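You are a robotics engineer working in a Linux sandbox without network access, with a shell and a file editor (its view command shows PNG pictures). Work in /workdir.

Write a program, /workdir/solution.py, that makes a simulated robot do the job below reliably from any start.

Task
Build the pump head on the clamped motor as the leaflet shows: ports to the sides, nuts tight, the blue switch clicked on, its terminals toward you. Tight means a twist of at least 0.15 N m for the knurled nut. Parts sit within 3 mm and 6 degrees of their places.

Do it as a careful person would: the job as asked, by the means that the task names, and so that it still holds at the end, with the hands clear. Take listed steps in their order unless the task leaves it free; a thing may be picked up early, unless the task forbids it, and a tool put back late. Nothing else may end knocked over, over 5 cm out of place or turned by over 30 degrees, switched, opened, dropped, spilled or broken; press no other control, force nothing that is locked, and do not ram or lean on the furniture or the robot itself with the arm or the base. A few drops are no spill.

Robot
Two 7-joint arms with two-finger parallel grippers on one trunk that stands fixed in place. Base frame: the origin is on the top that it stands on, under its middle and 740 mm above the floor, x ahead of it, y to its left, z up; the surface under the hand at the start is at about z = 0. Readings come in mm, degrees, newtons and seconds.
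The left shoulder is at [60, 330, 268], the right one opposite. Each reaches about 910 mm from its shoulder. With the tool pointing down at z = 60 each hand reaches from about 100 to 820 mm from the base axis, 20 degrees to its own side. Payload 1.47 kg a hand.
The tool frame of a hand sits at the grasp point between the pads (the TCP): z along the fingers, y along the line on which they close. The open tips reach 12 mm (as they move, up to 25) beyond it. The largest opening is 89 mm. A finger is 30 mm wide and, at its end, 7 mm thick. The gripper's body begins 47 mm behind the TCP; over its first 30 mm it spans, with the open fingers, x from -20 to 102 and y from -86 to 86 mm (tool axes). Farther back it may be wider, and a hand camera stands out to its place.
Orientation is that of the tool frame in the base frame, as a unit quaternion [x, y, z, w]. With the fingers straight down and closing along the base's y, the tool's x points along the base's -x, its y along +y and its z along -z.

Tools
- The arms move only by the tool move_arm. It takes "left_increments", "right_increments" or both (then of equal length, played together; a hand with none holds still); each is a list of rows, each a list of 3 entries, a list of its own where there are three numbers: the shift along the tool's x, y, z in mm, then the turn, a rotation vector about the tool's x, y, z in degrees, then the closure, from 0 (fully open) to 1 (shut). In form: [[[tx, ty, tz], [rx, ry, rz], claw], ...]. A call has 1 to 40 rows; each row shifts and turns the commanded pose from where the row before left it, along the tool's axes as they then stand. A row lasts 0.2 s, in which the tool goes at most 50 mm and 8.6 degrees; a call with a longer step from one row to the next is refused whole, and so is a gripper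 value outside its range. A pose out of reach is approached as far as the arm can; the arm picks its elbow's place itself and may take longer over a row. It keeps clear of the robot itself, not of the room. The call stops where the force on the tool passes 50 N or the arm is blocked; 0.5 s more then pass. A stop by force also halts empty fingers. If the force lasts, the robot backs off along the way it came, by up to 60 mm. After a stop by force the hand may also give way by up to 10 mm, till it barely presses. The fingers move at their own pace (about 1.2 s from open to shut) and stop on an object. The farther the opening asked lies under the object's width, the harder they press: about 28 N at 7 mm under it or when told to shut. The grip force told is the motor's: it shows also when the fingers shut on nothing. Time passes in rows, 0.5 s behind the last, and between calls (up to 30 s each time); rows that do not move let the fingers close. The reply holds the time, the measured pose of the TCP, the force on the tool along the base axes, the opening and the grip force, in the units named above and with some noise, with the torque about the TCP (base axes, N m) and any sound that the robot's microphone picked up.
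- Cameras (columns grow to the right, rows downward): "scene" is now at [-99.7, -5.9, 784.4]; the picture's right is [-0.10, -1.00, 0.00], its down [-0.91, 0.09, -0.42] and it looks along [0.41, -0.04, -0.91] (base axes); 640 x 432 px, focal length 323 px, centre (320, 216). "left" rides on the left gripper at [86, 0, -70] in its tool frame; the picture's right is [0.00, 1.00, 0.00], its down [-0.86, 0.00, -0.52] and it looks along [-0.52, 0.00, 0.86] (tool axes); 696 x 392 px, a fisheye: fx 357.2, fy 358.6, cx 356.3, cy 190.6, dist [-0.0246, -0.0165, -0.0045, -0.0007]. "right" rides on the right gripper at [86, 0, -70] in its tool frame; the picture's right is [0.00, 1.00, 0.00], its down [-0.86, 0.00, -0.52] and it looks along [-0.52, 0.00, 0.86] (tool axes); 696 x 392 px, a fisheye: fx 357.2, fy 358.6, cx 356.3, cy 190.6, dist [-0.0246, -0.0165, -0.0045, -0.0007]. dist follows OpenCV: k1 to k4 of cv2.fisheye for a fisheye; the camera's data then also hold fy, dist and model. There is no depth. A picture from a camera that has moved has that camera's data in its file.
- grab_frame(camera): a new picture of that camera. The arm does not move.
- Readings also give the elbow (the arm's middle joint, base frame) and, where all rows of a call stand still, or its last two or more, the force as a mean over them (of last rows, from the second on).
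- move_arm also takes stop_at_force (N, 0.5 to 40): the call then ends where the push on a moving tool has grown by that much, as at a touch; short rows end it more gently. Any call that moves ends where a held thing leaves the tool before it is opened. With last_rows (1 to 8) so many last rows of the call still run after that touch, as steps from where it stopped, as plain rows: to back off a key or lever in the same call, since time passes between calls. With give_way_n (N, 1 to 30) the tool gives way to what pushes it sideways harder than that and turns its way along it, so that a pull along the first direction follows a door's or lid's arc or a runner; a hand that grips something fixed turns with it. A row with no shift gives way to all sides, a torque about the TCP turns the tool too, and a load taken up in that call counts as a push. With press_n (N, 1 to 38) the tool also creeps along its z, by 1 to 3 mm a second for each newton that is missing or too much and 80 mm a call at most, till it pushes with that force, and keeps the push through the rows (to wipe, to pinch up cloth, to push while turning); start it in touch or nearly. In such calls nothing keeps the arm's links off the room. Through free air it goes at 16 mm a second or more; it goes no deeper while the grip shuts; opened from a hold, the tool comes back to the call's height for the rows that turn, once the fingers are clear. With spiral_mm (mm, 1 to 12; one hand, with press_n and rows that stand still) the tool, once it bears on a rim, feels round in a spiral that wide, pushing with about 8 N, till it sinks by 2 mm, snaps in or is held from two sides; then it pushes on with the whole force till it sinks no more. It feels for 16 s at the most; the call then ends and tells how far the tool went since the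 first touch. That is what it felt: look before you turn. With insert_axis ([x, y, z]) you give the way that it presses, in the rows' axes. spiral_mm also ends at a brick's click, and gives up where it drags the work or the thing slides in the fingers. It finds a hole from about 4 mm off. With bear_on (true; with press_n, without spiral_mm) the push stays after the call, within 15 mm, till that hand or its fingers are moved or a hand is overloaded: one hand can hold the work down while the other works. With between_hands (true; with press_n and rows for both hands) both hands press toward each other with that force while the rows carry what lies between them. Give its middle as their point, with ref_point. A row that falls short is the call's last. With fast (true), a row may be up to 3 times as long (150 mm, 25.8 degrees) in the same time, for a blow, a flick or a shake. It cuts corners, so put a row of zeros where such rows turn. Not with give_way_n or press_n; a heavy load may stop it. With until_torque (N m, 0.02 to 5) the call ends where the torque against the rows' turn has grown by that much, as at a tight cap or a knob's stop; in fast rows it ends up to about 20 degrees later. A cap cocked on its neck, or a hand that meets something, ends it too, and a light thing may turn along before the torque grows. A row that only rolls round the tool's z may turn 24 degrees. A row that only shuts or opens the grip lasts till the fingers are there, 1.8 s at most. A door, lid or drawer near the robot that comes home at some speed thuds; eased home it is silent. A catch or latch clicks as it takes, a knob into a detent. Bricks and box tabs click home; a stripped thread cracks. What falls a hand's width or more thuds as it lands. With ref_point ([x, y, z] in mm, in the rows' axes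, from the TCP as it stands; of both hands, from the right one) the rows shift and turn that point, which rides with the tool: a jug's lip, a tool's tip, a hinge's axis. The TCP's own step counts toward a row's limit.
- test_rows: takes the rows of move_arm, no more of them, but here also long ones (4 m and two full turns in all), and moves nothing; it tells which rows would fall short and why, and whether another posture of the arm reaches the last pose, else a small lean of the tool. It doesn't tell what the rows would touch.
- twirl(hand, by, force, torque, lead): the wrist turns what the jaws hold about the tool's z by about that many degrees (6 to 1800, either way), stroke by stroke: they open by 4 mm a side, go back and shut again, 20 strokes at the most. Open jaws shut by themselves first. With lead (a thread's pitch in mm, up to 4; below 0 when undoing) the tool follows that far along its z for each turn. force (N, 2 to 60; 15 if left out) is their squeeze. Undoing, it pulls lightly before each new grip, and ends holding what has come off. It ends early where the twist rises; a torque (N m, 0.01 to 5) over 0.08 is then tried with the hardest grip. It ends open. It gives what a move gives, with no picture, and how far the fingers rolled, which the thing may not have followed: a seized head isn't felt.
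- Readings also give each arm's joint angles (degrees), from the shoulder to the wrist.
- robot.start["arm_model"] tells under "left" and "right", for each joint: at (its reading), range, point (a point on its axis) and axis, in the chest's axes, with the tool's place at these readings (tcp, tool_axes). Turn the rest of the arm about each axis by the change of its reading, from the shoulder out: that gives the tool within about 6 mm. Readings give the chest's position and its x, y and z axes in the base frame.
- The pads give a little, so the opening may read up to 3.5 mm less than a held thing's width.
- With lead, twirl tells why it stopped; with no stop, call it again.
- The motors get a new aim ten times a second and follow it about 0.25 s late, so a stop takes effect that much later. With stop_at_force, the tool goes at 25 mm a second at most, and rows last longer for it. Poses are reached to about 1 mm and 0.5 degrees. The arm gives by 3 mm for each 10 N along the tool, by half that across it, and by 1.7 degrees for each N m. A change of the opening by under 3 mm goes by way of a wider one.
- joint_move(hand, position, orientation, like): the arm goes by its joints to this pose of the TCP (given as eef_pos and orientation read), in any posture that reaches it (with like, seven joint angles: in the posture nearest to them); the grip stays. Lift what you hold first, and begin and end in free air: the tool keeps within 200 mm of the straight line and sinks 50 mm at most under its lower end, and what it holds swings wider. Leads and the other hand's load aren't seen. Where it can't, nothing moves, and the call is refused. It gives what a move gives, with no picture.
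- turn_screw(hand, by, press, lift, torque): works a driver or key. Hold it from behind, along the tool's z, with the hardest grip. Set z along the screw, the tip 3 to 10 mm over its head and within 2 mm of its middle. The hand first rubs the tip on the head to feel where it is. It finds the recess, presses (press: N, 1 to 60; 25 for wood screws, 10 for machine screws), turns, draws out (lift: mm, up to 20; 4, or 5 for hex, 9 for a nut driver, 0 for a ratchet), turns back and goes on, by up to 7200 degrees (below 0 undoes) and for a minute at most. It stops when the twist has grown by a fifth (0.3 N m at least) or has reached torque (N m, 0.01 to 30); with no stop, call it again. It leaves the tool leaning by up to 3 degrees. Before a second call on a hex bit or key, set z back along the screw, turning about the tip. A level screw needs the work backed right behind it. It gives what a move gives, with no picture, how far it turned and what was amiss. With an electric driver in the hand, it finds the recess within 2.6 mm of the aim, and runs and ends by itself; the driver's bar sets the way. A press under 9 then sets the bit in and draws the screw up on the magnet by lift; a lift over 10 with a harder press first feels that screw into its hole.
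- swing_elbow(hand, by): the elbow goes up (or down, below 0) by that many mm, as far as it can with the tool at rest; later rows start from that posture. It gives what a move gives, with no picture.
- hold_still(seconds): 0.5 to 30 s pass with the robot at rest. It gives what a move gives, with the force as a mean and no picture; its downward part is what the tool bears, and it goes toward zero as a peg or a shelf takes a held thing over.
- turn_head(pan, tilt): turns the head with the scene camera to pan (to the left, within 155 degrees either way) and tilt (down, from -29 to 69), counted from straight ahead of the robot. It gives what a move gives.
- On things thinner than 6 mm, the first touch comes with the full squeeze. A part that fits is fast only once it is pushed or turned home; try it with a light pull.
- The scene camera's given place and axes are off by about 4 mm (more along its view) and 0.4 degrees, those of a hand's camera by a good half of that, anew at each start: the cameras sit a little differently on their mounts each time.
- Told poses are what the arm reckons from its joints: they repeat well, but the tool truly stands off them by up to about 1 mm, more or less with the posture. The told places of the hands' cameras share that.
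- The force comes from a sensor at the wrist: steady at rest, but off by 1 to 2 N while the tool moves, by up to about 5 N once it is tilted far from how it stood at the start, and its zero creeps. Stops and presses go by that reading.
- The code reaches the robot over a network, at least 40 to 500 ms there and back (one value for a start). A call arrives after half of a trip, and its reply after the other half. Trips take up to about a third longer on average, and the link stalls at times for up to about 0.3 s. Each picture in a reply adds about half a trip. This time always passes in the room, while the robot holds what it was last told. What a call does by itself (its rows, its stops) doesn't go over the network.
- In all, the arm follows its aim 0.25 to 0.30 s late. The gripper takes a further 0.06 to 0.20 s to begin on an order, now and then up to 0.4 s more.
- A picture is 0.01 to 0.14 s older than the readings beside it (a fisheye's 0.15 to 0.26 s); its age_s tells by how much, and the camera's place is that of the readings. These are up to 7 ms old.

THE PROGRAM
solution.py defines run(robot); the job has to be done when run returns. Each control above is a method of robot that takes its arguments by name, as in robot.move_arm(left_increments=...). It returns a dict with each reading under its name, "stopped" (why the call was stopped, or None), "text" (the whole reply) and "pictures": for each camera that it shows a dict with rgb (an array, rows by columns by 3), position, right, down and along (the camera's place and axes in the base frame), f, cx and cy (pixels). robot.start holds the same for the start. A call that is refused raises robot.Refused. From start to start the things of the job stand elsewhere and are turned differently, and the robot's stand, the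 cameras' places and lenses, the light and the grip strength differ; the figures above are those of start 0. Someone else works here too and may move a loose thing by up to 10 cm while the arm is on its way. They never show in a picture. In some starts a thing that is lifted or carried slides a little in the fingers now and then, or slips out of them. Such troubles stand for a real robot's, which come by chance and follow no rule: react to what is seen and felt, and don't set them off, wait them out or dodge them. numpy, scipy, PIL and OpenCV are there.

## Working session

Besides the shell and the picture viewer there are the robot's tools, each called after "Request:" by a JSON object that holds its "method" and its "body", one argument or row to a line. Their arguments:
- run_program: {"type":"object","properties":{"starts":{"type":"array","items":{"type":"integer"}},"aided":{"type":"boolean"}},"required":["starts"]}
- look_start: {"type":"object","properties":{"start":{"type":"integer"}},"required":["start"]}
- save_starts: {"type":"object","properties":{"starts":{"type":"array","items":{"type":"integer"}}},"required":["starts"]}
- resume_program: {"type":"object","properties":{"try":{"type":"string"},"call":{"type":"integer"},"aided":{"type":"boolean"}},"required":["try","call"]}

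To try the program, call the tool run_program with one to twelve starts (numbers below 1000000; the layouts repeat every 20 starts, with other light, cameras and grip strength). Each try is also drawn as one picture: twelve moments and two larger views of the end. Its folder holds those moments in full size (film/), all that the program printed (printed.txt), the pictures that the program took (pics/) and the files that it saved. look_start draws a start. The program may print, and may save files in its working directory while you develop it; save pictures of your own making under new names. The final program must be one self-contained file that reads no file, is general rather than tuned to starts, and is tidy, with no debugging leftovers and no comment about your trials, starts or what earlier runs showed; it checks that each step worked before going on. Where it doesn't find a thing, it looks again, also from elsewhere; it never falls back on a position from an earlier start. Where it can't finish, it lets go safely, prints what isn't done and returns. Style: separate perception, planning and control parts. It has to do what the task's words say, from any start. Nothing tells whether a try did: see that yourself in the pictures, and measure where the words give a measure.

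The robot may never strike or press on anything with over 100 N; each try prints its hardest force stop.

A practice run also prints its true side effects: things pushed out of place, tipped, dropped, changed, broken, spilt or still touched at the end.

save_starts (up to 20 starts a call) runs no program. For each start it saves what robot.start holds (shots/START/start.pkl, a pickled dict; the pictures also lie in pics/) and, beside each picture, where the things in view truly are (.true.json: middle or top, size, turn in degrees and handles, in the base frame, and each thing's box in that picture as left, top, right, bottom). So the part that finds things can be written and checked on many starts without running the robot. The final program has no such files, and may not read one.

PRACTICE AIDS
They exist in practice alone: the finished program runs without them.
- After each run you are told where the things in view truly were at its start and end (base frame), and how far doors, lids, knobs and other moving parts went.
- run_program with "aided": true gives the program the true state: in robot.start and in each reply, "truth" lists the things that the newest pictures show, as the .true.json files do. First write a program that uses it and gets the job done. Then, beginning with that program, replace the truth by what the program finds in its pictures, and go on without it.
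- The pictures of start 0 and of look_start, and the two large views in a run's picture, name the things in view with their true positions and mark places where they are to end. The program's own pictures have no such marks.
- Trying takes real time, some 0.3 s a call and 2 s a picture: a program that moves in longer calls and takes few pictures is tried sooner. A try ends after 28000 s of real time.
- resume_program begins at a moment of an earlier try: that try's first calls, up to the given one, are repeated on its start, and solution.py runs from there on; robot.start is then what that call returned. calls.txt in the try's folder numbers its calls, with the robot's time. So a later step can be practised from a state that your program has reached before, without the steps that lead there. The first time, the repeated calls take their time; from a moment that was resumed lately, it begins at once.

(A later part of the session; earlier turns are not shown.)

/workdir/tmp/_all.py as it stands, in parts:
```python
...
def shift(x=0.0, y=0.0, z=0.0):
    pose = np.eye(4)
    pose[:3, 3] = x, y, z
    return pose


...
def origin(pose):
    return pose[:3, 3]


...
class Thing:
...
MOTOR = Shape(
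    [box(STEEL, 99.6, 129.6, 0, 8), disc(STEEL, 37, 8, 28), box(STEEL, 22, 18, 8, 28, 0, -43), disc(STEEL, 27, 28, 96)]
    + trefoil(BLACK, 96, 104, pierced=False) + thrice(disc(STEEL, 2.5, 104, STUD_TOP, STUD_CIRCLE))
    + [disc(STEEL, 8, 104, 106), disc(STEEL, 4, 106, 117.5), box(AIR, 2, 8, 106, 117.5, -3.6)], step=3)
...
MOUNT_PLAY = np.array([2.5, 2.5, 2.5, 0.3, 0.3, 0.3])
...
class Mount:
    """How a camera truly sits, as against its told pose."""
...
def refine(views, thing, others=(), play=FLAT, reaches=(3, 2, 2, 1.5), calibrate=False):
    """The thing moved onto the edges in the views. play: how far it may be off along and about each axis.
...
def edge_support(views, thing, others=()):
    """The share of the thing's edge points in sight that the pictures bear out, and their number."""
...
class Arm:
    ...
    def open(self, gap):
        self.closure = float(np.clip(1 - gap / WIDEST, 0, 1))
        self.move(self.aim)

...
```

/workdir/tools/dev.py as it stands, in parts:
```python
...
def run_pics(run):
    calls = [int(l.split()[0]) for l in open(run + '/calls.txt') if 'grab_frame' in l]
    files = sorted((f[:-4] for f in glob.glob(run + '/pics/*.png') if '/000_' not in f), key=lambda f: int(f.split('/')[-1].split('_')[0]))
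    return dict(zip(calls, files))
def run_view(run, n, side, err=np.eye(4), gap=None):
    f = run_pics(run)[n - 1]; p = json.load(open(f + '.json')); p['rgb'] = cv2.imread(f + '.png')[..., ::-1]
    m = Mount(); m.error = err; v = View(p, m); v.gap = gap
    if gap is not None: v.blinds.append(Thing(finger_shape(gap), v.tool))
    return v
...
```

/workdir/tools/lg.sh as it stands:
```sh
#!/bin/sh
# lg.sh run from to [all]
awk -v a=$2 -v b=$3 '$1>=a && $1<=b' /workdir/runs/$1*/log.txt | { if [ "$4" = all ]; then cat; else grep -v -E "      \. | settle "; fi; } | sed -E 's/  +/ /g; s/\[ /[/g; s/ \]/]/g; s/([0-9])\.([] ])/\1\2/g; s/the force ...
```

View /workdir/tmp/a.png

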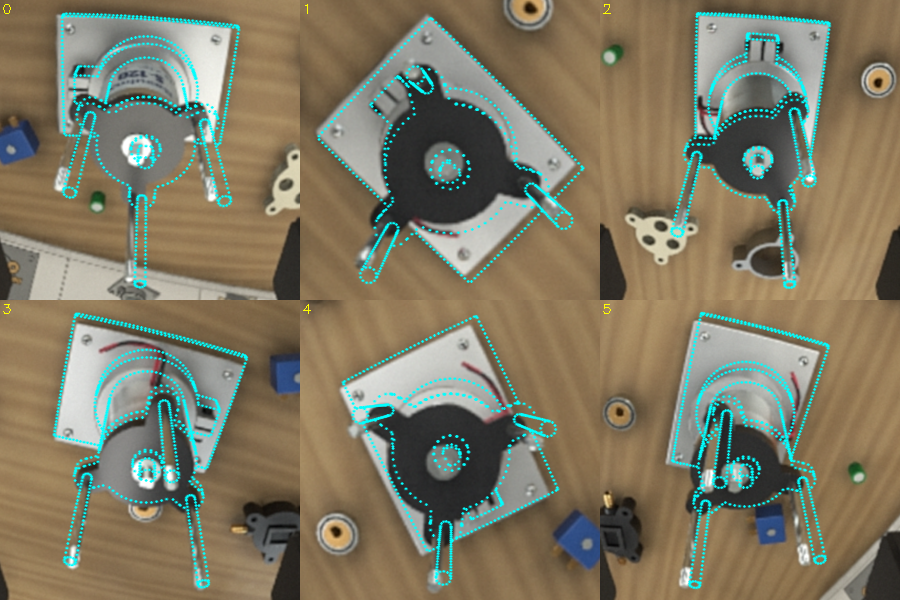

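```bash
cd /workdir && cat > tmp/v.py <<'E'
exec(open('/workdir/tools/dev.py').read())
from multiprocessing import Pool
MOUNT_PLAY[2]=4
def sets():
    for s,xy in ((2,(300,150)),(0,(200,0)),(8,(250,150)),(5,(300,-50))):
        R=f'/workdir/runs/018_start{s}'; P=run_pics(R); end=max(int(l.split()[0]) for l in open(R+'/log.txt') if 'CALIB' in l)
        ns=[n for n in list(P)[13:] if n<=end]
        for side in('left','right'): yield R,[n for n in ns if side in P[n]],xy
def one(a):
    R,ns,xy=a; V=[run_view(R,n+1,None,gap=88) for n in ns]; out=''
    for sched in ((14,14,12,12,10,10,8,8,6,6,4,4,3,2,2,1.5),(10,8,6,4)*3+(3,2,2,1.5),):
      for off in ((2.75,3.25),(-5,3),(3,-6)):
        m=Mount()
        for v in V: v.mount=m
        t0=time.time(); t=refine(V,Thing(MOTOR,shift(xy[0]+off[0],xy[1]+off[1])),reaches=sched,calibrate=True)
        out+=f'{edge_support(V,t)[0]:.2f} {origin(m.error)[2]:.1f}  '
      out+=f'{time.time()-t0:.1f}s | '
    return out
for o in Pool(2).imap(one,list(sets())): print(o)
E
time OMP_NUM_THREADS=1 python3 tmp/v.py
```

```text
0.58 -5.3  0.58 -5.3  0.58 -5.3  0.8s | 0.58 -5.3  0.58 -5.3  0.58 -5.3  0.7s | 
0.60 -0.5  0.60 -0.5  0.60 -0.5  1.0s | 0.60 -0.5  0.60 -0.5  0.60 -0.5  0.9s | 
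0.61 -2.6  0.61 -2.6  0.61 -2.6  0.9s | 0.61 -2.6  0.61 -2.6  0.61 -2.6  0.9s | 
0.60 -8.5  0.60 -8.5  0.60 -8.5  0.9s | 0.60 -8.5  0.60 -8.5  0.60 -8.5  0.9s | 
0.59 -4.4  0.59 -4.4  0.59 -4.4  1.0s | 0.59 -4.4  0.59 -4.4  0.59 -4.4  0.8s | 
0.56 -2.5  0.56 -2.5  0.56 -2.5  1.1s | 0.56 -2.5  0.56 -2.5  0.56 -2.5  0.9s | 
0.62 -0.3  0.62 -0.3  0.62 -0.3  1.0s | 0.62 -0.3  0.62 -0.3  0.62 -0.3  0.9s | 
0.59 -4.9  0.59 -4.9  0.59 -4.9  1.0s | 0.59 -4.9  0.59 -4.9  0.59 -4.9  1.0s | 
real	0m23.998s
user	0m45.537s
sys	0m0.296s
```

```bash
cd /workdir && tools/lg.sh 018_start1 100 170 | grep -v PLAN; echo; tools/lg.sh 018_start1 128 136 all | grep mv;  for a in "3 172 180" "4 124 132" "5 111 119"; do set -- $a; echo == $1; tools/lg.sh 018_start$1 $2 $3 all | grep -E "ident|follow|TOUCH|PLAN| 12 6"; done
```

```text
 104 202.6 stack d [0.5 -0 0.2] r [0 0 0.3] e 0.20
 104 202.6 on_seat cam bearing None e 0.13 c 0.53 | TRUE [-101.2 22.2 -106] yaw 52.0 tilt 0 z 0.0
 104 202.6 identify cam bearing [197.2 168.8 0] -> [196.6 169.2 0] yaw 52.4 tilt 0.0 e 0.80 c 0.73 0.84 | TRUE [0.4 0.8 0] yaw 52.0 tilt 0 z 0.0
 110 212.2 follow cam bearing d [0.1 -0.6 1.5] r [-0 -0 2.1] e 0.88 c 0.65 0.64 n 365 yaw 54.5 | TRUE [0.3 1.4 -1.5] yaw 52.0 tilt 0 z 0.0
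 114 222.9 follow cam bearing d [-0.1 -0.2 0.2] r [-0.1 0.1 -16] e 0.84 c 0.43 0.28 n 316 yaw -14.0 | TRUE [-0.1 1.1 -1.4] yaw 0.0 tilt 0 z 124.0
 114 222.9 stack d [1.6 0.1 -0.8] r [0 0 -0] e 0.54
 114 222.9 MISHAP it has slid in the fingers
 121 237.3 stack d [0.3 -0 0.1] r [0 0 0.6] e 0.20
 121 237.3 on_seat cam bearing None e 0.08 c 0.48 | TRUE [-101.2 22.2 -106] yaw 53.0 tilt 0 z 0.0
 121 237.3 found cam bearing [197.1 169 0] yaw 55.9 tilt 0.0 | TRUE [-0.1 1 0] yaw 53.0 tilt 0 z 0.0
 128 254.7 stack d [0.7 0 0.4] r [0 0 1.6] e 0.19
 128 254.7 on_seat cam bearing None e 0.05 c 0.57 | TRUE [-101.2 22.2 -106] yaw 53.0 tilt 0 z 0.0
 128 254.7 identify cam bearing [197.1 169 0] -> [197.7 168.6 0] yaw 53.9 tilt 0.0 e 0.64 c 0.75 0.94 | TRUE [-0.7 1.4 0] yaw 53.0 tilt 0 z 0.0
 134 264.9 follow cam bearing d [-3.6 -4.7 -0.2] r [-0.2 0 -10.6] e 0.64 c 0.21 0.15 n 36 yaw 43.3 | TRUE [-90 -28 0.2] yaw 39.0 tilt 0 z 0.0
 136 269.2 MISHAP the fingers missed it
 144 286.6 identify cam bearing [197.7 168.6 0] -> None
 150 299.1 stack d [3 -1.1 -1] r [0 0 -0.1] e 0.49
 150 299.1 on_seat cam bearing None e 0.06 c 0.66 | TRUE [-194.2 -11.8 -106] yaw 39.0 tilt 0 z 0.0
 150 299.1 found cam bearing [103.4 135.2 0] yaw 33.7 tilt 0.0 | TRUE [0.6 0.8 0] yaw 39.0 tilt 0 z 0.0
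 159 322.8 identify cam bearing [103.4 135.2 0] -> [102 136 0] yaw 40.3 tilt 0.0 e 0.65 c 0.74 0.94 | TRUE [2 0 0] yaw 39.0 tilt 0 z 0.0
 165 333.0 follow cam bearing d [-0.1 0.3 1.1] r [0.1 0.5 -5.9] e 0.87 c 0.48 0.47 n 366 yaw 34.4 | TRUE [2.1 -0.3 -1.1] yaw 39.0 tilt 0 z 0.0
 169 343.2 follow cam bearing d [-0.2 -0 -0.2] r [-0.2 0.1 -7] e 0.82 c 0.63 0.53 n 300 yaw -13.0 | TRUE [2.3 -0.2 -0.8] yaw -2.0 tilt 0 z 122.0
 169 343.2 stack d [-0.1 0.2 0.3] r [0 0 -0] e 0.57
 169 343.2 MISHAP it has slid in the fingers

 129 257.6 . mv 4 l [202.6, 175.8, 61.6] F [0.2, -0.4, 0.3] gap 43.6 
 130 258.8 . mv 2 l [203.0, 175.0, 62.5] F [0.4, -0.4, 0.3] gap 43.6 
 131 262.1 . mv 12 6 l [203.3, 174.7, 27.8] F [0.2, -0.6, 0.6] gap 43.6 
 132 263.9 . mv 1 l [203.2, 174.8, 27.8] F [0.2, -0.5, 0.4] gap 0.0 
 133 264.9 . mv 1 l [203.2, 174.8, 27.8] F [0.2, -0.6, 0.4] gap 0.0 
 135 267.4 . mv 1 l [203.3, 174.8, 27.7] F [0.1, -0.5, 0.2] gap 44.5 
 136 269.2 . mv 5 l [203.3, 175.2, 93.4] F [0.4, -0.4, -0.1] gap 44.5 
== 3
 173 365.4 identify diaphragm [403.9 51.2 0] -> [402.8 51 0] yaw 75.6 tilt 0.0 e 0.75 c 1.00 0.99 | TRUE [-0.3 0.4 0] yaw -45.0 tilt 0 z 0.0
 175 371.9 . mv 12 6 l [404.8, 58.4, 24.0] F [0.1, -0.3, 0.4] gap 83.5 
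 178 375.4 follow diaphragm d [-3.5 -4 -0.1] r [-0.4 0.1 10.4] e 0.10 c 0.00 -0.00 n 169 yaw 86.0 | TRUE [39.3 -85.6 0.1] yaw -33.0 tilt 0 z 0.0
== 4
 124 209.3 identify drive housing [304.4 308.6 0] -> [303.4 309 0] yaw 111.2 tilt 0.0 e 0.72 c 0.72 0.69 | TRUE [0.5 0 -0] yaw -129.0 tilt 0 z 0.0
 127 215.9 . mv 12 6 l [312.0, 307.7, 27.3] F [0.4, -0.2, -0.2] gap 83.7 
 130 218.9 follow drive housing d [8.4 -3.6 -0.1] r [-0.7 -0.2 4.4] e 0.07 c 0.54 0.33 n 193 yaw 115.6 | TRUE [8.5 -6.8 0] yaw -137.0 tilt 0 z 0.0
== 5
 111 194.5 identify cam bearing [319.2 -155.9 0] -> [319 -155.9 0] yaw 145.9 tilt 0.0 e 0.67 c 0.79 0.88 | TRUE [-0 0.9 0] yaw 156.0 tilt 0 z 0.0
 114 201.6 . mv 12 6 r [313.2, -150.9, 28.0] F [-0.2, -0.6, 0.2] gap 44.0 
 117 204.4 follow cam bearing d [-3.6 2.3 0.5] r [-0.1 -0.4 -0.4] e 0.37 c 0.47 0.45 n 80 yaw 145.5 | TRUE [15.6 -54.4 -0.5] yaw 164.0 tilt 0 z 0.0
```

```bash
cd /workdir; ls; wc -l src/*.py tools/*; cat tools/build.sh; cat tools/z_dev.py
```

```text
exp
pics
runs
shots
solution.py
src
start0
tmp
tools
    83 src/a_geometry.py
   350 src/b_shapes.py
   208 src/c_perception.py
   208 src/d_finding.py
    93 src/e_bench.py
   311 src/f_planning.py
   125 src/g_control.py
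   276 src/h_job.py
     5 tools/build.sh
    72 tools/dev.py
     7 tools/ed.py
    91 tools/geo.py
     3 tools/lg.sh
    18 tools/t_col.py
    28 tools/t_dims.py
    10 tools/t_fix.py
    53 tools/t_fp.py
    15 tools/t_leaf.py
    12 tools/t_mos.py
    10 tools/t_motor.py
    43 tools/t_plan.py
    36 tools/t_spot.py
    90 tools/z_dev.py
  2147 total
#!/bin/sh
cd /workdir
cat src/[a-z]_*.py > solution.py
if [ "$1" = dev ]; then shift; cat "$@" tools/z_dev.py >> solution.py; fi
python3 -c "import solution" && rm -rf __pycache__ && wc -l solution.py


# ---- development only ----
import os as _os, pickle as _pickle, time as _time, traceback as _tb
np.set_printoptions(suppress=True, precision=1, linewidth=250)
_D = dict(n=0, clock=0, events=[], log=None, job=None, truth=None, cpu=0)
_TRUE = {'diaphragm': 'pump diaphragm'}
_OFF = {'drive housing': 7.75, 'diaphragm': 7.75, 'valve plate': 7.75, 'head cover': 7.75, 'pressure switch': -4.5}
def _log(*a): print(f"{_D['n']:4d} {_D['clock']:6.1f}", *a, file=_D['log'], flush=True)
def _ps(T): return f'{origin(T)} yaw {bearing(T[:3, 0]):.1f} tilt {tilt(T):.1f}'
def _rel(a, b): return f'd {b.middle - a.middle} r {rotation_vector(b.turned_like(a).pose @ inv(a.pose)) if isinstance(a.shape, Part) else rotation_vector(b.pose @ inv(a.pose))}'
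def _tr(thing):
    name = thing.shape.name; cs = [transform(thing.pose @ s, thing.shape.middle + [_OFF.get(name, 0), 0, 0]) for s in thing.shape.symmetries]
    T = [(t, c) for t in _D['truth'] or [] if t['name'] == _TRUE.get(name, name) for c in cs]
    if not T: return ''
    t, c = min(T, key=lambda t: norm(t[1] - t[0]['centre']))
    return f"| TRUE {t['centre'] - c} yaw {wrap(t['yaw'] + 90)} tilt {t['tilt']} z {t['foot_top_z'][0]}"
def _tn(t):
    s = t.shape
    return (s.name if isinstance(s, Part) else next((k for k in ('MOTOR', 'LEAFLET', 'MAST', 'ARM_FOOT') if globals()[k] is s), f'CARTON{CARTONS.index(s)}' if s in CARTONS else 'STACK'), t.pose)
def _ev(kind, views, thing, others, result):
    _D['events'].append(dict(kind=kind, n=_D['n'], views=[(v.n, v.side, v.mount.error, v.gap) for v in views], thing=_tn(thing), others=[_tn(t) for t in others],
                             built=len(_D['job'].bench.built), result=result and _tn(result), truth=_D['truth']))
class _Proxy:
    def __init__(s, robot): s._r = robot; s.start = robot.start; s.Refused = robot.Refused
    def __getattr__(s, name):
        def call(**kw):
            cpu = _time.process_time() - _D['cpu']
            try: rep = getattr(s._r, name)(**kw)
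            except s.Refused as e: _D['n'] += 1; _log('   REFUSED', name, e); raise
            finally: _D['cpu'] = _time.process_time()
            _D['n'] += 1; _D['clock'] = rep.get('clock', _D['clock'])
            if name == 'grab_frame':
                _D['truth'] = rep.get('truth'); _D['pic'] = _D['n'] + 1, kw['camera']; return rep
            ex = [l[:260] for l in rep['text'].split('\n') if not l.startswith(('clock', 'chest', 'head pan', 'left_', 'right_', 'stops so')) and 'joints allow' not in l]
            if name == 'test_rows':
                if 'every row is in reach' not in rep['text']: _log('   TEST', ex[:3])
                return rep
            side = kw.get('hand') or next((k[:-11] for k in kw if k.endswith('_increments')), 'left')
            opts = {k: (len(v) if isinstance(v, list) else v) for k, v in kw.items() if k not in ('hand', 'like', 'position', 'orientation')}
            _log('      .', name, *opts.values(), side[0], rep[side + '_eef_pos'], 'F', rep[side + '_contact_force'], 'gap', rep[side + '_finger_gap'], 'q', np.round(rep[side + '_joint angles']).astype(int), f'cpu {cpu:.0f}' * (cpu > 3), *[e.replace('; the commanded pose', '#').split('#')[0] for e in ex])
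            return rep
        return call
def _wrap(owner, name, after=None, before=None):
    f = owner[name] if isinstance(owner, dict) else getattr(owner, name)
    def g(*a, **k):
        if before: before(*a, **k)
        r = f(*a, **k)
        if after: after(r, *a, **k)
        return r
    owner.__setitem__(name, g) if isinstance(owner, dict) else setattr(owner, name, g)
def _a_view(r, v, *a, **k): v.n, v.side = _D['pic']; v.gap = None
def _a_look(v, arm): v.gap = arm.gap
def _a_identify(r, views, part, place, others, thorough):
    if thorough:
        _log(' identify', part.name, place, '->', r and f'{_ps(r.thing.pose)} e {r.edges:.2f} c {r.colours:.2f} {r.contrast:.2f} {_tr(r.thing)}')
        _ev('identify', views, Thing(part, shift(*place)), others, r and r.thing)
def _a_follow(r, view, thing, others, *a, **k):
    _log(' follow', thing.shape.name, _rel(thing, r.thing), f'e {r.edges:.2f} c {r.colours:.2f} {r.contrast:.2f} n {r.edge_count} yaw {bearing(r.thing.pose[:, 0]):.1f}', _tr(r.thing)); _ev('follow', [view], thing, others, r.thing)
def _a_seat(t, b, view, others):
    _log(' stack', _rel(b.stack, t), f'e {edge_support([view], t, others)[0]:.2f}'); _ev('stack', [view], b.stack, others, t); _D['sv'] = view
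def _a_on(r, b, view):
    if _D.pop('sv', None) is view:
        part, seat = b.next_step; home = Thing(part, b.stack.pose @ seat); s = judge([view], r or home, [b.stack])
        _log(' on_seat', part.name, r and _rel(home, r), f'e {s.edges:.2f} c {s.colours:.2f}', _tr(home)); _ev('follow', [view], home, [b.stack], r)
def _a_choose(p, job, plans):
    _log('PLAN', p and f"{p.thing.shape.name} {p.thing.middle} tilt {tilt(p.thing.pose):.0f} {p.side} {'mount' if p.builds_in else 'REGRASP'} w {p.width} {to_polar(p.side, p.pick).round()} > {to_polar(p.side, p.put).round()}")
def _b_search(b, views):
    _D['before'] = list(b.loose)
    if views and any(b.missing().values()): _ev('search', views, b.stack, b.things(), None)
def _a_search(r, b, views):
    for t in b.loose:
        if t not in _D['before']: _log(' found', t.shape.name, _ps(t.pose), _tr(t) if len(views) == 1 else '')
def _a_refine(r, views, thing, *a, **k):
    if k.get('calibrate'): _log('CALIB', len(views), _ps(r.pose), origin(views[0].mount.error), rotation_vector(views[0].mount.error) * 10, f'e {edge_support(views, r)[0]:.2f}'); _ev('calib', views, thing, [], r)
_wrap(View, '__init__', _a_view); _wrap(Arm, 'look', _a_look)
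_wrap(globals(), 'identify', _a_identify); _wrap(globals(), 'follow', _a_follow); _wrap(globals(), 'refine', _a_refine)
_wrap(Bench, 'stack_in_view', _a_seat); _wrap(Bench, 'search', _a_search, _b_search); _wrap(Job, 'choose', _a_choose)
_wrap(Bench, 'look_on_seat', _a_on); _wrap(Bench, 'build_in', lambda r, b, t: _log('BUILT', t.shape.name))
_wrap(Job, 'lower', lambda r, j, arm, part, h: _log(' lower', r, f'left {arm.pose[2, 3] - h:.1f}'))
_wrap(Arm, 'settle', lambda r, arm, pose: _log(' settle', origin(arm.pose) - origin(pose), rotation_vector(arm.pose @ inv(pose))))
_wrap(Job, '__init__', lambda r, j, robot: _D.update(job=j))
Mishap.__init__ = lambda s, *a: _log('MISHAP', *a)
_run = globals().get('dev_main', run)
def run(robot):
    _D['log'] = open('log.txt', 'w'); t0 = _time.time()
    try: _run(_Proxy(robot))
    except Exception: _log(_tb.format_exc()); print(_tb.format_exc()[-600:])
    finally:
        _log('END real', round(_time.time() - t0), 'cpu', round(_time.process_time()), _os.cpu_count()); _pickle.dump(_D['events'], open('events.pkl', 'wb'))
```

```bash
cd /workdir; cat src/h_job.py
```

```text
# ======================================================================================================
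# The job
# ======================================================================================================

ATTEMPTS = 30
SEAT_TOLERANCE = 2.2
NUT_TORQUE, THREAD_PITCH = 0.25, 0.8


class Unfinished(Exception):
    """The job can't go on."""


class Job:
    def __init__(self, robot):
        self.robot = robot
        self.arms = {side: Arm(robot, side) for side in ARM_BASES}
        self.bench, self.last_place, self.stations, self.ruled_out = None, np.zeros(3), [], []

    def carry_out(self):
        self.survey()
        for part, seat in STEPS:
            self.install(part, seat)

    def left_to_do(self):
        return [part.name for part, _ in STEPS[len(self.bench.built) if self.bench else 0:]]

    # Getting about

    def arm(self, side):
        """The arm of this side, once the other one is out of its way."""
        for arm in self.arms.values():
            if arm.side != side:
                self.park(arm)
        return self.arms[side]

    def park(self, arm):
        if not arm.parked:
            try:
                self.travel(arm, park_pose(arm.side), arm.gap)
            except Mishap:
                arm.rise()
            arm.park()

    def travel(self, arm, goal, gap, held=None):
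        path = route(arm.side, arm.aim, goal, (arm.gap, gap), obstacles(self.bench, arm.side), held)
        if path is None:
            raise Mishap("there is no free way for the hand")
        if abs(gap - arm.gap) > 2:
            arm.move(path[0])
            arm.open(gap)
        arm.move(*path)

    def look_from(self, side, pose):
        """A list of the view from this pose; an empty one if the hand can't get there."""
        things = obstacles(self.bench, side)
        if reach_cost(side, pose) == np.inf or clearance(arm_spheres(side, pose, WIDEST), things, 15) < 15:
            return []
        arm = self.arm(side)
        path = route(side, arm.aim, pose, (arm.gap, WIDEST), things)
        if path is None or not arm.can_follow(path):
            return []
        self.travel(arm, pose, WIDEST)
        return [arm.look()]

    # Finding things

    def survey(self):
        views = []
        for arm in self.arms.values():
            arm.park()
        for arm in self.arms.values():
            for pose in survey_poses(arm.side):
                arm.move(*route(arm.side, arm.aim, pose, (WIDEST, WIDEST), []))
                views.append(arm.look())
            arm.park()
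        views.append(View(self.robot.grab_frame(camera="scene")["pictures"]["scene"], Mount()))
        motor = find_motor(views)
        if motor is None:
            raise Unfinished("the motor can't be found")
        self.bench = Bench(motor, find_furnishings(views, motor))
        for side in self.arms:
            close_views = [view for pose in motor_poses(side, self.bench) for view in self.look_from(side, pose)]
            self.bench.stack = refine(close_views, self.bench.stack, reaches=(10, 8, 6, 4, 3, 2, 2, 1.5), calibrate=True)
        self.bench.search(views[:-1])
        self.last_place = origin(motor.pose)

    def find(self, part):
        """The loose parts of this kind, the nearest first. While one is missing, looks from one station after another."""
        while self.bench.missing()[part]:
            self.stations = self.stations or 2 * search_poses(self.bench, self.last_place)
            self.bench.search(self.look_from(*self.stations.pop(0)))
            if not self.stations:
                raise Unfinished(f"a {part.name} can't be found")
        return sorted(self.bench.lying_about(part), key=lambda thing: norm(thing.middle - self.last_place))

    def choose(self, plans):
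        """The first plan for which there is a free way that the arm can follow."""
        for plan in plans:
            if not any(plan.resembles(other) for other in self.ruled_out):
                arm, things = self.arm(plan.side), obstacles(self.bench, plan.side, plan.thing)
                ready = plan.pick @ shift(z=-STAND_OFF)
                fetch = route(arm.side, arm.aim, ready, (arm.gap, max(pick_gaps(plan.width))), things)
                bring = route(arm.side, plan.pick, shift(z=STAND_OFF) @ plan.put, [plan.width] * 2, things, plan.held)
                if fetch and bring and arm.can_follow([*fetch, plan.pick]) and arm.can_follow([*fetch, *bring, plan.put]):
                    return plan
                self.ruled_out.append(plan)
        return None

    def approach(self, things, seat):
        """Brings a hand before one of these like parts. Gives the plan if it agrees with what is seen from there."""
        plan = self.choose(plans_for(self.bench, things, seat))
        self.last_place = (plan.thing if plan else things[0]).foot
        if plan is None:
            self.bench.loose.remove(things[0])
            self.ruled_out.clear()
            raise Mishap("it can't be reached")
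        arm, gaps = self.arm(plan.side), pick_gaps(plan.width)
        self.travel(arm, plan.pick @ shift(z=-STAND_OFF), max(gaps))
        seen = self.bench.check_around(arm.look(), plan.thing)
        if seen and seen.matches(plan.thing, 7, 10):
            self.stations.clear()
            plan = plan.following(seen)
            if stance_cost(arm.side, plan.pick, gaps, obstacles(self.bench, arm.side, seen)) < np.inf:
                return plan
        return None

    # Handling parts

    def install(self, part, seat):
        """Handles such a part till it is seen home in its seat, and is made fast if it needs that."""
        self.ruled_out.clear()
        fitted, reason = False, "it doesn't get into its place"
        for _ in range(ATTEMPTS):
            try:
                things = sorted(self.find(part), key=self.bench.height_on_seat)
                if self.bench.height_on_seat(things[0]) < SEAT_TOLERANCE and (fitted or part not in (NUT, SWITCH)):
                    return self.bench.build_in(things[0])
                if plan := self.approach(things, seat):
                    fitted = False
                    self.handle(self.arms[plan.side], plan, seat)
                    fitted = plan.builds_in
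            except (Mishap, self.robot.Refused) as mishap:
                reason = str(mishap)
                self.stand_clear()
        raise Unfinished(f"the {part.name} failed: {reason}")

    def handle(self, arm, plan, seat):
        """Takes the part and lets it go as planned. If that fails while it is held, it is put back."""
        try:
            held = self.take(arm, plan)
            if plan.builds_in:
                self.insert(arm, plan, held, seat)
            else:
                self.set_down(arm, plan.put, held)
        except (Mishap, self.robot.Refused):
            arm.wait(2)
            self.last_place = origin(arm.pose) * [1, 1, 0]
            if arm.holds:
                self.ruled_out.append(plan)
                self.set_down(arm, plan.pick, plan.held)
            raise

    def take(self, arm, plan):
        """Grips the part; gives it in the tool's frame."""
        arm.settle(plan.pick @ shift(z=-35))
        short = arm.feel(35 * plan.pick[:3, 2], force=6)
        if short:
            arm.move(shift(z=1.5) @ arm.aim)
        if short < 3:
            arm.shut()
            view = arm.look()
            sighting = follow(view, plan.thing, self.bench.things(but=plan.thing))
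            if abs(arm.gap - plan.width) < 4 and (sighting.borne_out or not plan.builds_in):
                self.bench.loose.remove(plan.thing)
                return sighting.thing.moved(inv(view.tool)) if plan.builds_in else plan.held
        self.ruled_out.append(plan)
        self.let_go(arm, max(pick_gaps(plan.width)))
        raise Mishap("the fingers missed it")

    def let_go(self, arm, gap):
        arm.open(gap)
        arm.move(arm.aim @ shift(z=-STAND_OFF), stride=15)

    def set_down(self, arm, tool, held):
        self.travel(arm, shift(z=30) @ tool, arm.gap, held)
        arm.feel([0, 0, -31])
        self.last_place = held.moved(arm.pose).foot
        self.let_go(arm, max(pick_gaps(arm.gap)))
        self.bench.search([arm.look()])

    def insert(self, arm, plan, held, seat):
        part, height = held.shape, self.bench.height_on_seat(plan.thing)
        if height == np.inf:
            above = STUD_TOP + ROUTE_MARGIN - seat[2, 3]
            self.travel(arm, shift(z=above - part.loose_at) @ plan.put, arm.gap, held)
            if arm.feel([0, 0, part.entry + 5 - above]):
                arm.move(shift(z=6) @ arm.aim)
        for attempt in range(3):
            if height < np.inf and attempt == 0:
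                put = shift(z=-height) @ arm.aim
            else:
                held, put = self.line_up(arm, held, seat)
            if self.lower(arm, part, put[2, 3]):
                self.last_place = held.moved(put).foot
                if part is NUT:
                    self.tighten(arm, shift(*self.last_place[:2], put[2, 3]) @ DOWN, plan.width)
                self.let_go(arm, max(arm.gap, *put_gaps(plan.width)))
                return self.bench.search([arm.look()])
            arm.move(shift(z=put[2, 3] + part.entry + 5 - arm.aim[2, 3]) @ arm.aim, stride=5)
        raise Mishap("it doesn't go in")

    def line_up(self, arm, held, seat):
        """Sets the held part just over its seat. Gives how it lies in the hand, and the tool's pose once it is home."""
        view = arm.look()
        sighting = follow(view, held.moved(view.tool), [self.bench.stack])
        part, held = held.shape, sighting.thing.moved(inv(view.tool))
        home = Thing(part, self.bench.stack_in_view(view, [sighting.thing]).pose @ seat).turned_like(sighting.thing)
        put = home.pose @ inv(held.pose)
        if not sighting.borne_out or clearance(arm_spheres(arm.side, put, arm.gap), [self.bench.stack], 1) < -1.5:
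            raise Mishap("it has slid in the fingers")
        arm.settle(shift(z=part.entry + 4) @ put)
        return held, put

    def lower(self, arm, part, height):
        """Lowers the held part till the tool is at this height, feeling for the hole on the way. Gives if it got there."""
        def left():
            return arm.pose[2, 3] - height

        slack = part.entry - 1 if part is NUT else part.loose_at + 2.5
        arm.feel([0, 0, -left() - 3])
        if left() > slack or part is NUT:
            arm.feel_round(*((8, 2) if part is NUT else (12, 3)))
            if left() > 1 and part is not NUT:
                arm.feel([0, 0, -left() - 3])
        if left() < slack and part is SWITCH:
            arm.feel([0, 0, -10], force=15)
            fast = arm.feel([0, 0, 4], force=3)
            arm.feel([0, 0, -10], force=10)
            return bool(fast)
        return left() < slack

    def tighten(self, arm, tool, width):
        """Turns the nut on by one swing of the wrist after another, with the TCP at the place of this tool pose."""
        place = to_polar(arm.side, tool)[:3]
        for _ in range(20):
            if arm.twirl(max(30, to_polar(arm.side, arm.aim)[3] + TWIRL_TWIST), NUT_TORQUE, THREAD_PITCH):
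                return
            if not width < arm.gap < width + 14:
                break
            twists = np.linspace(wrap(to_polar(arm.side, arm.aim)[3] + 45) - 45, TWIRL_TWIST, 4)
            arm.move(*(from_polar(arm.side, *place, twist) for twist in twists[1:]))
        self.let_go(arm, width + 14)
        raise Mishap("it doesn't get tight")

    def stand_clear(self):
        for arm in self.arms.values():
            if arm.holds:
                arm.feel([0, 0, -arm.aim[2, 3]])
                self.let_go(arm, arm.gap + 8)
            self.park(arm)


def run(robot):
    job = Job(robot)
    try:
        job.carry_out()
        print("The pump head is built.")
    except (Unfinished, Mishap, robot.Refused) as reason:
        print(f"Stopped, as {reason}. Not fitted: {', '.join(job.left_to_do())}.")
    try:
        job.stand_clear()
    except (Mishap, robot.Refused) as reason:
        print(f"A hand couldn't be parked: {reason}.")
```

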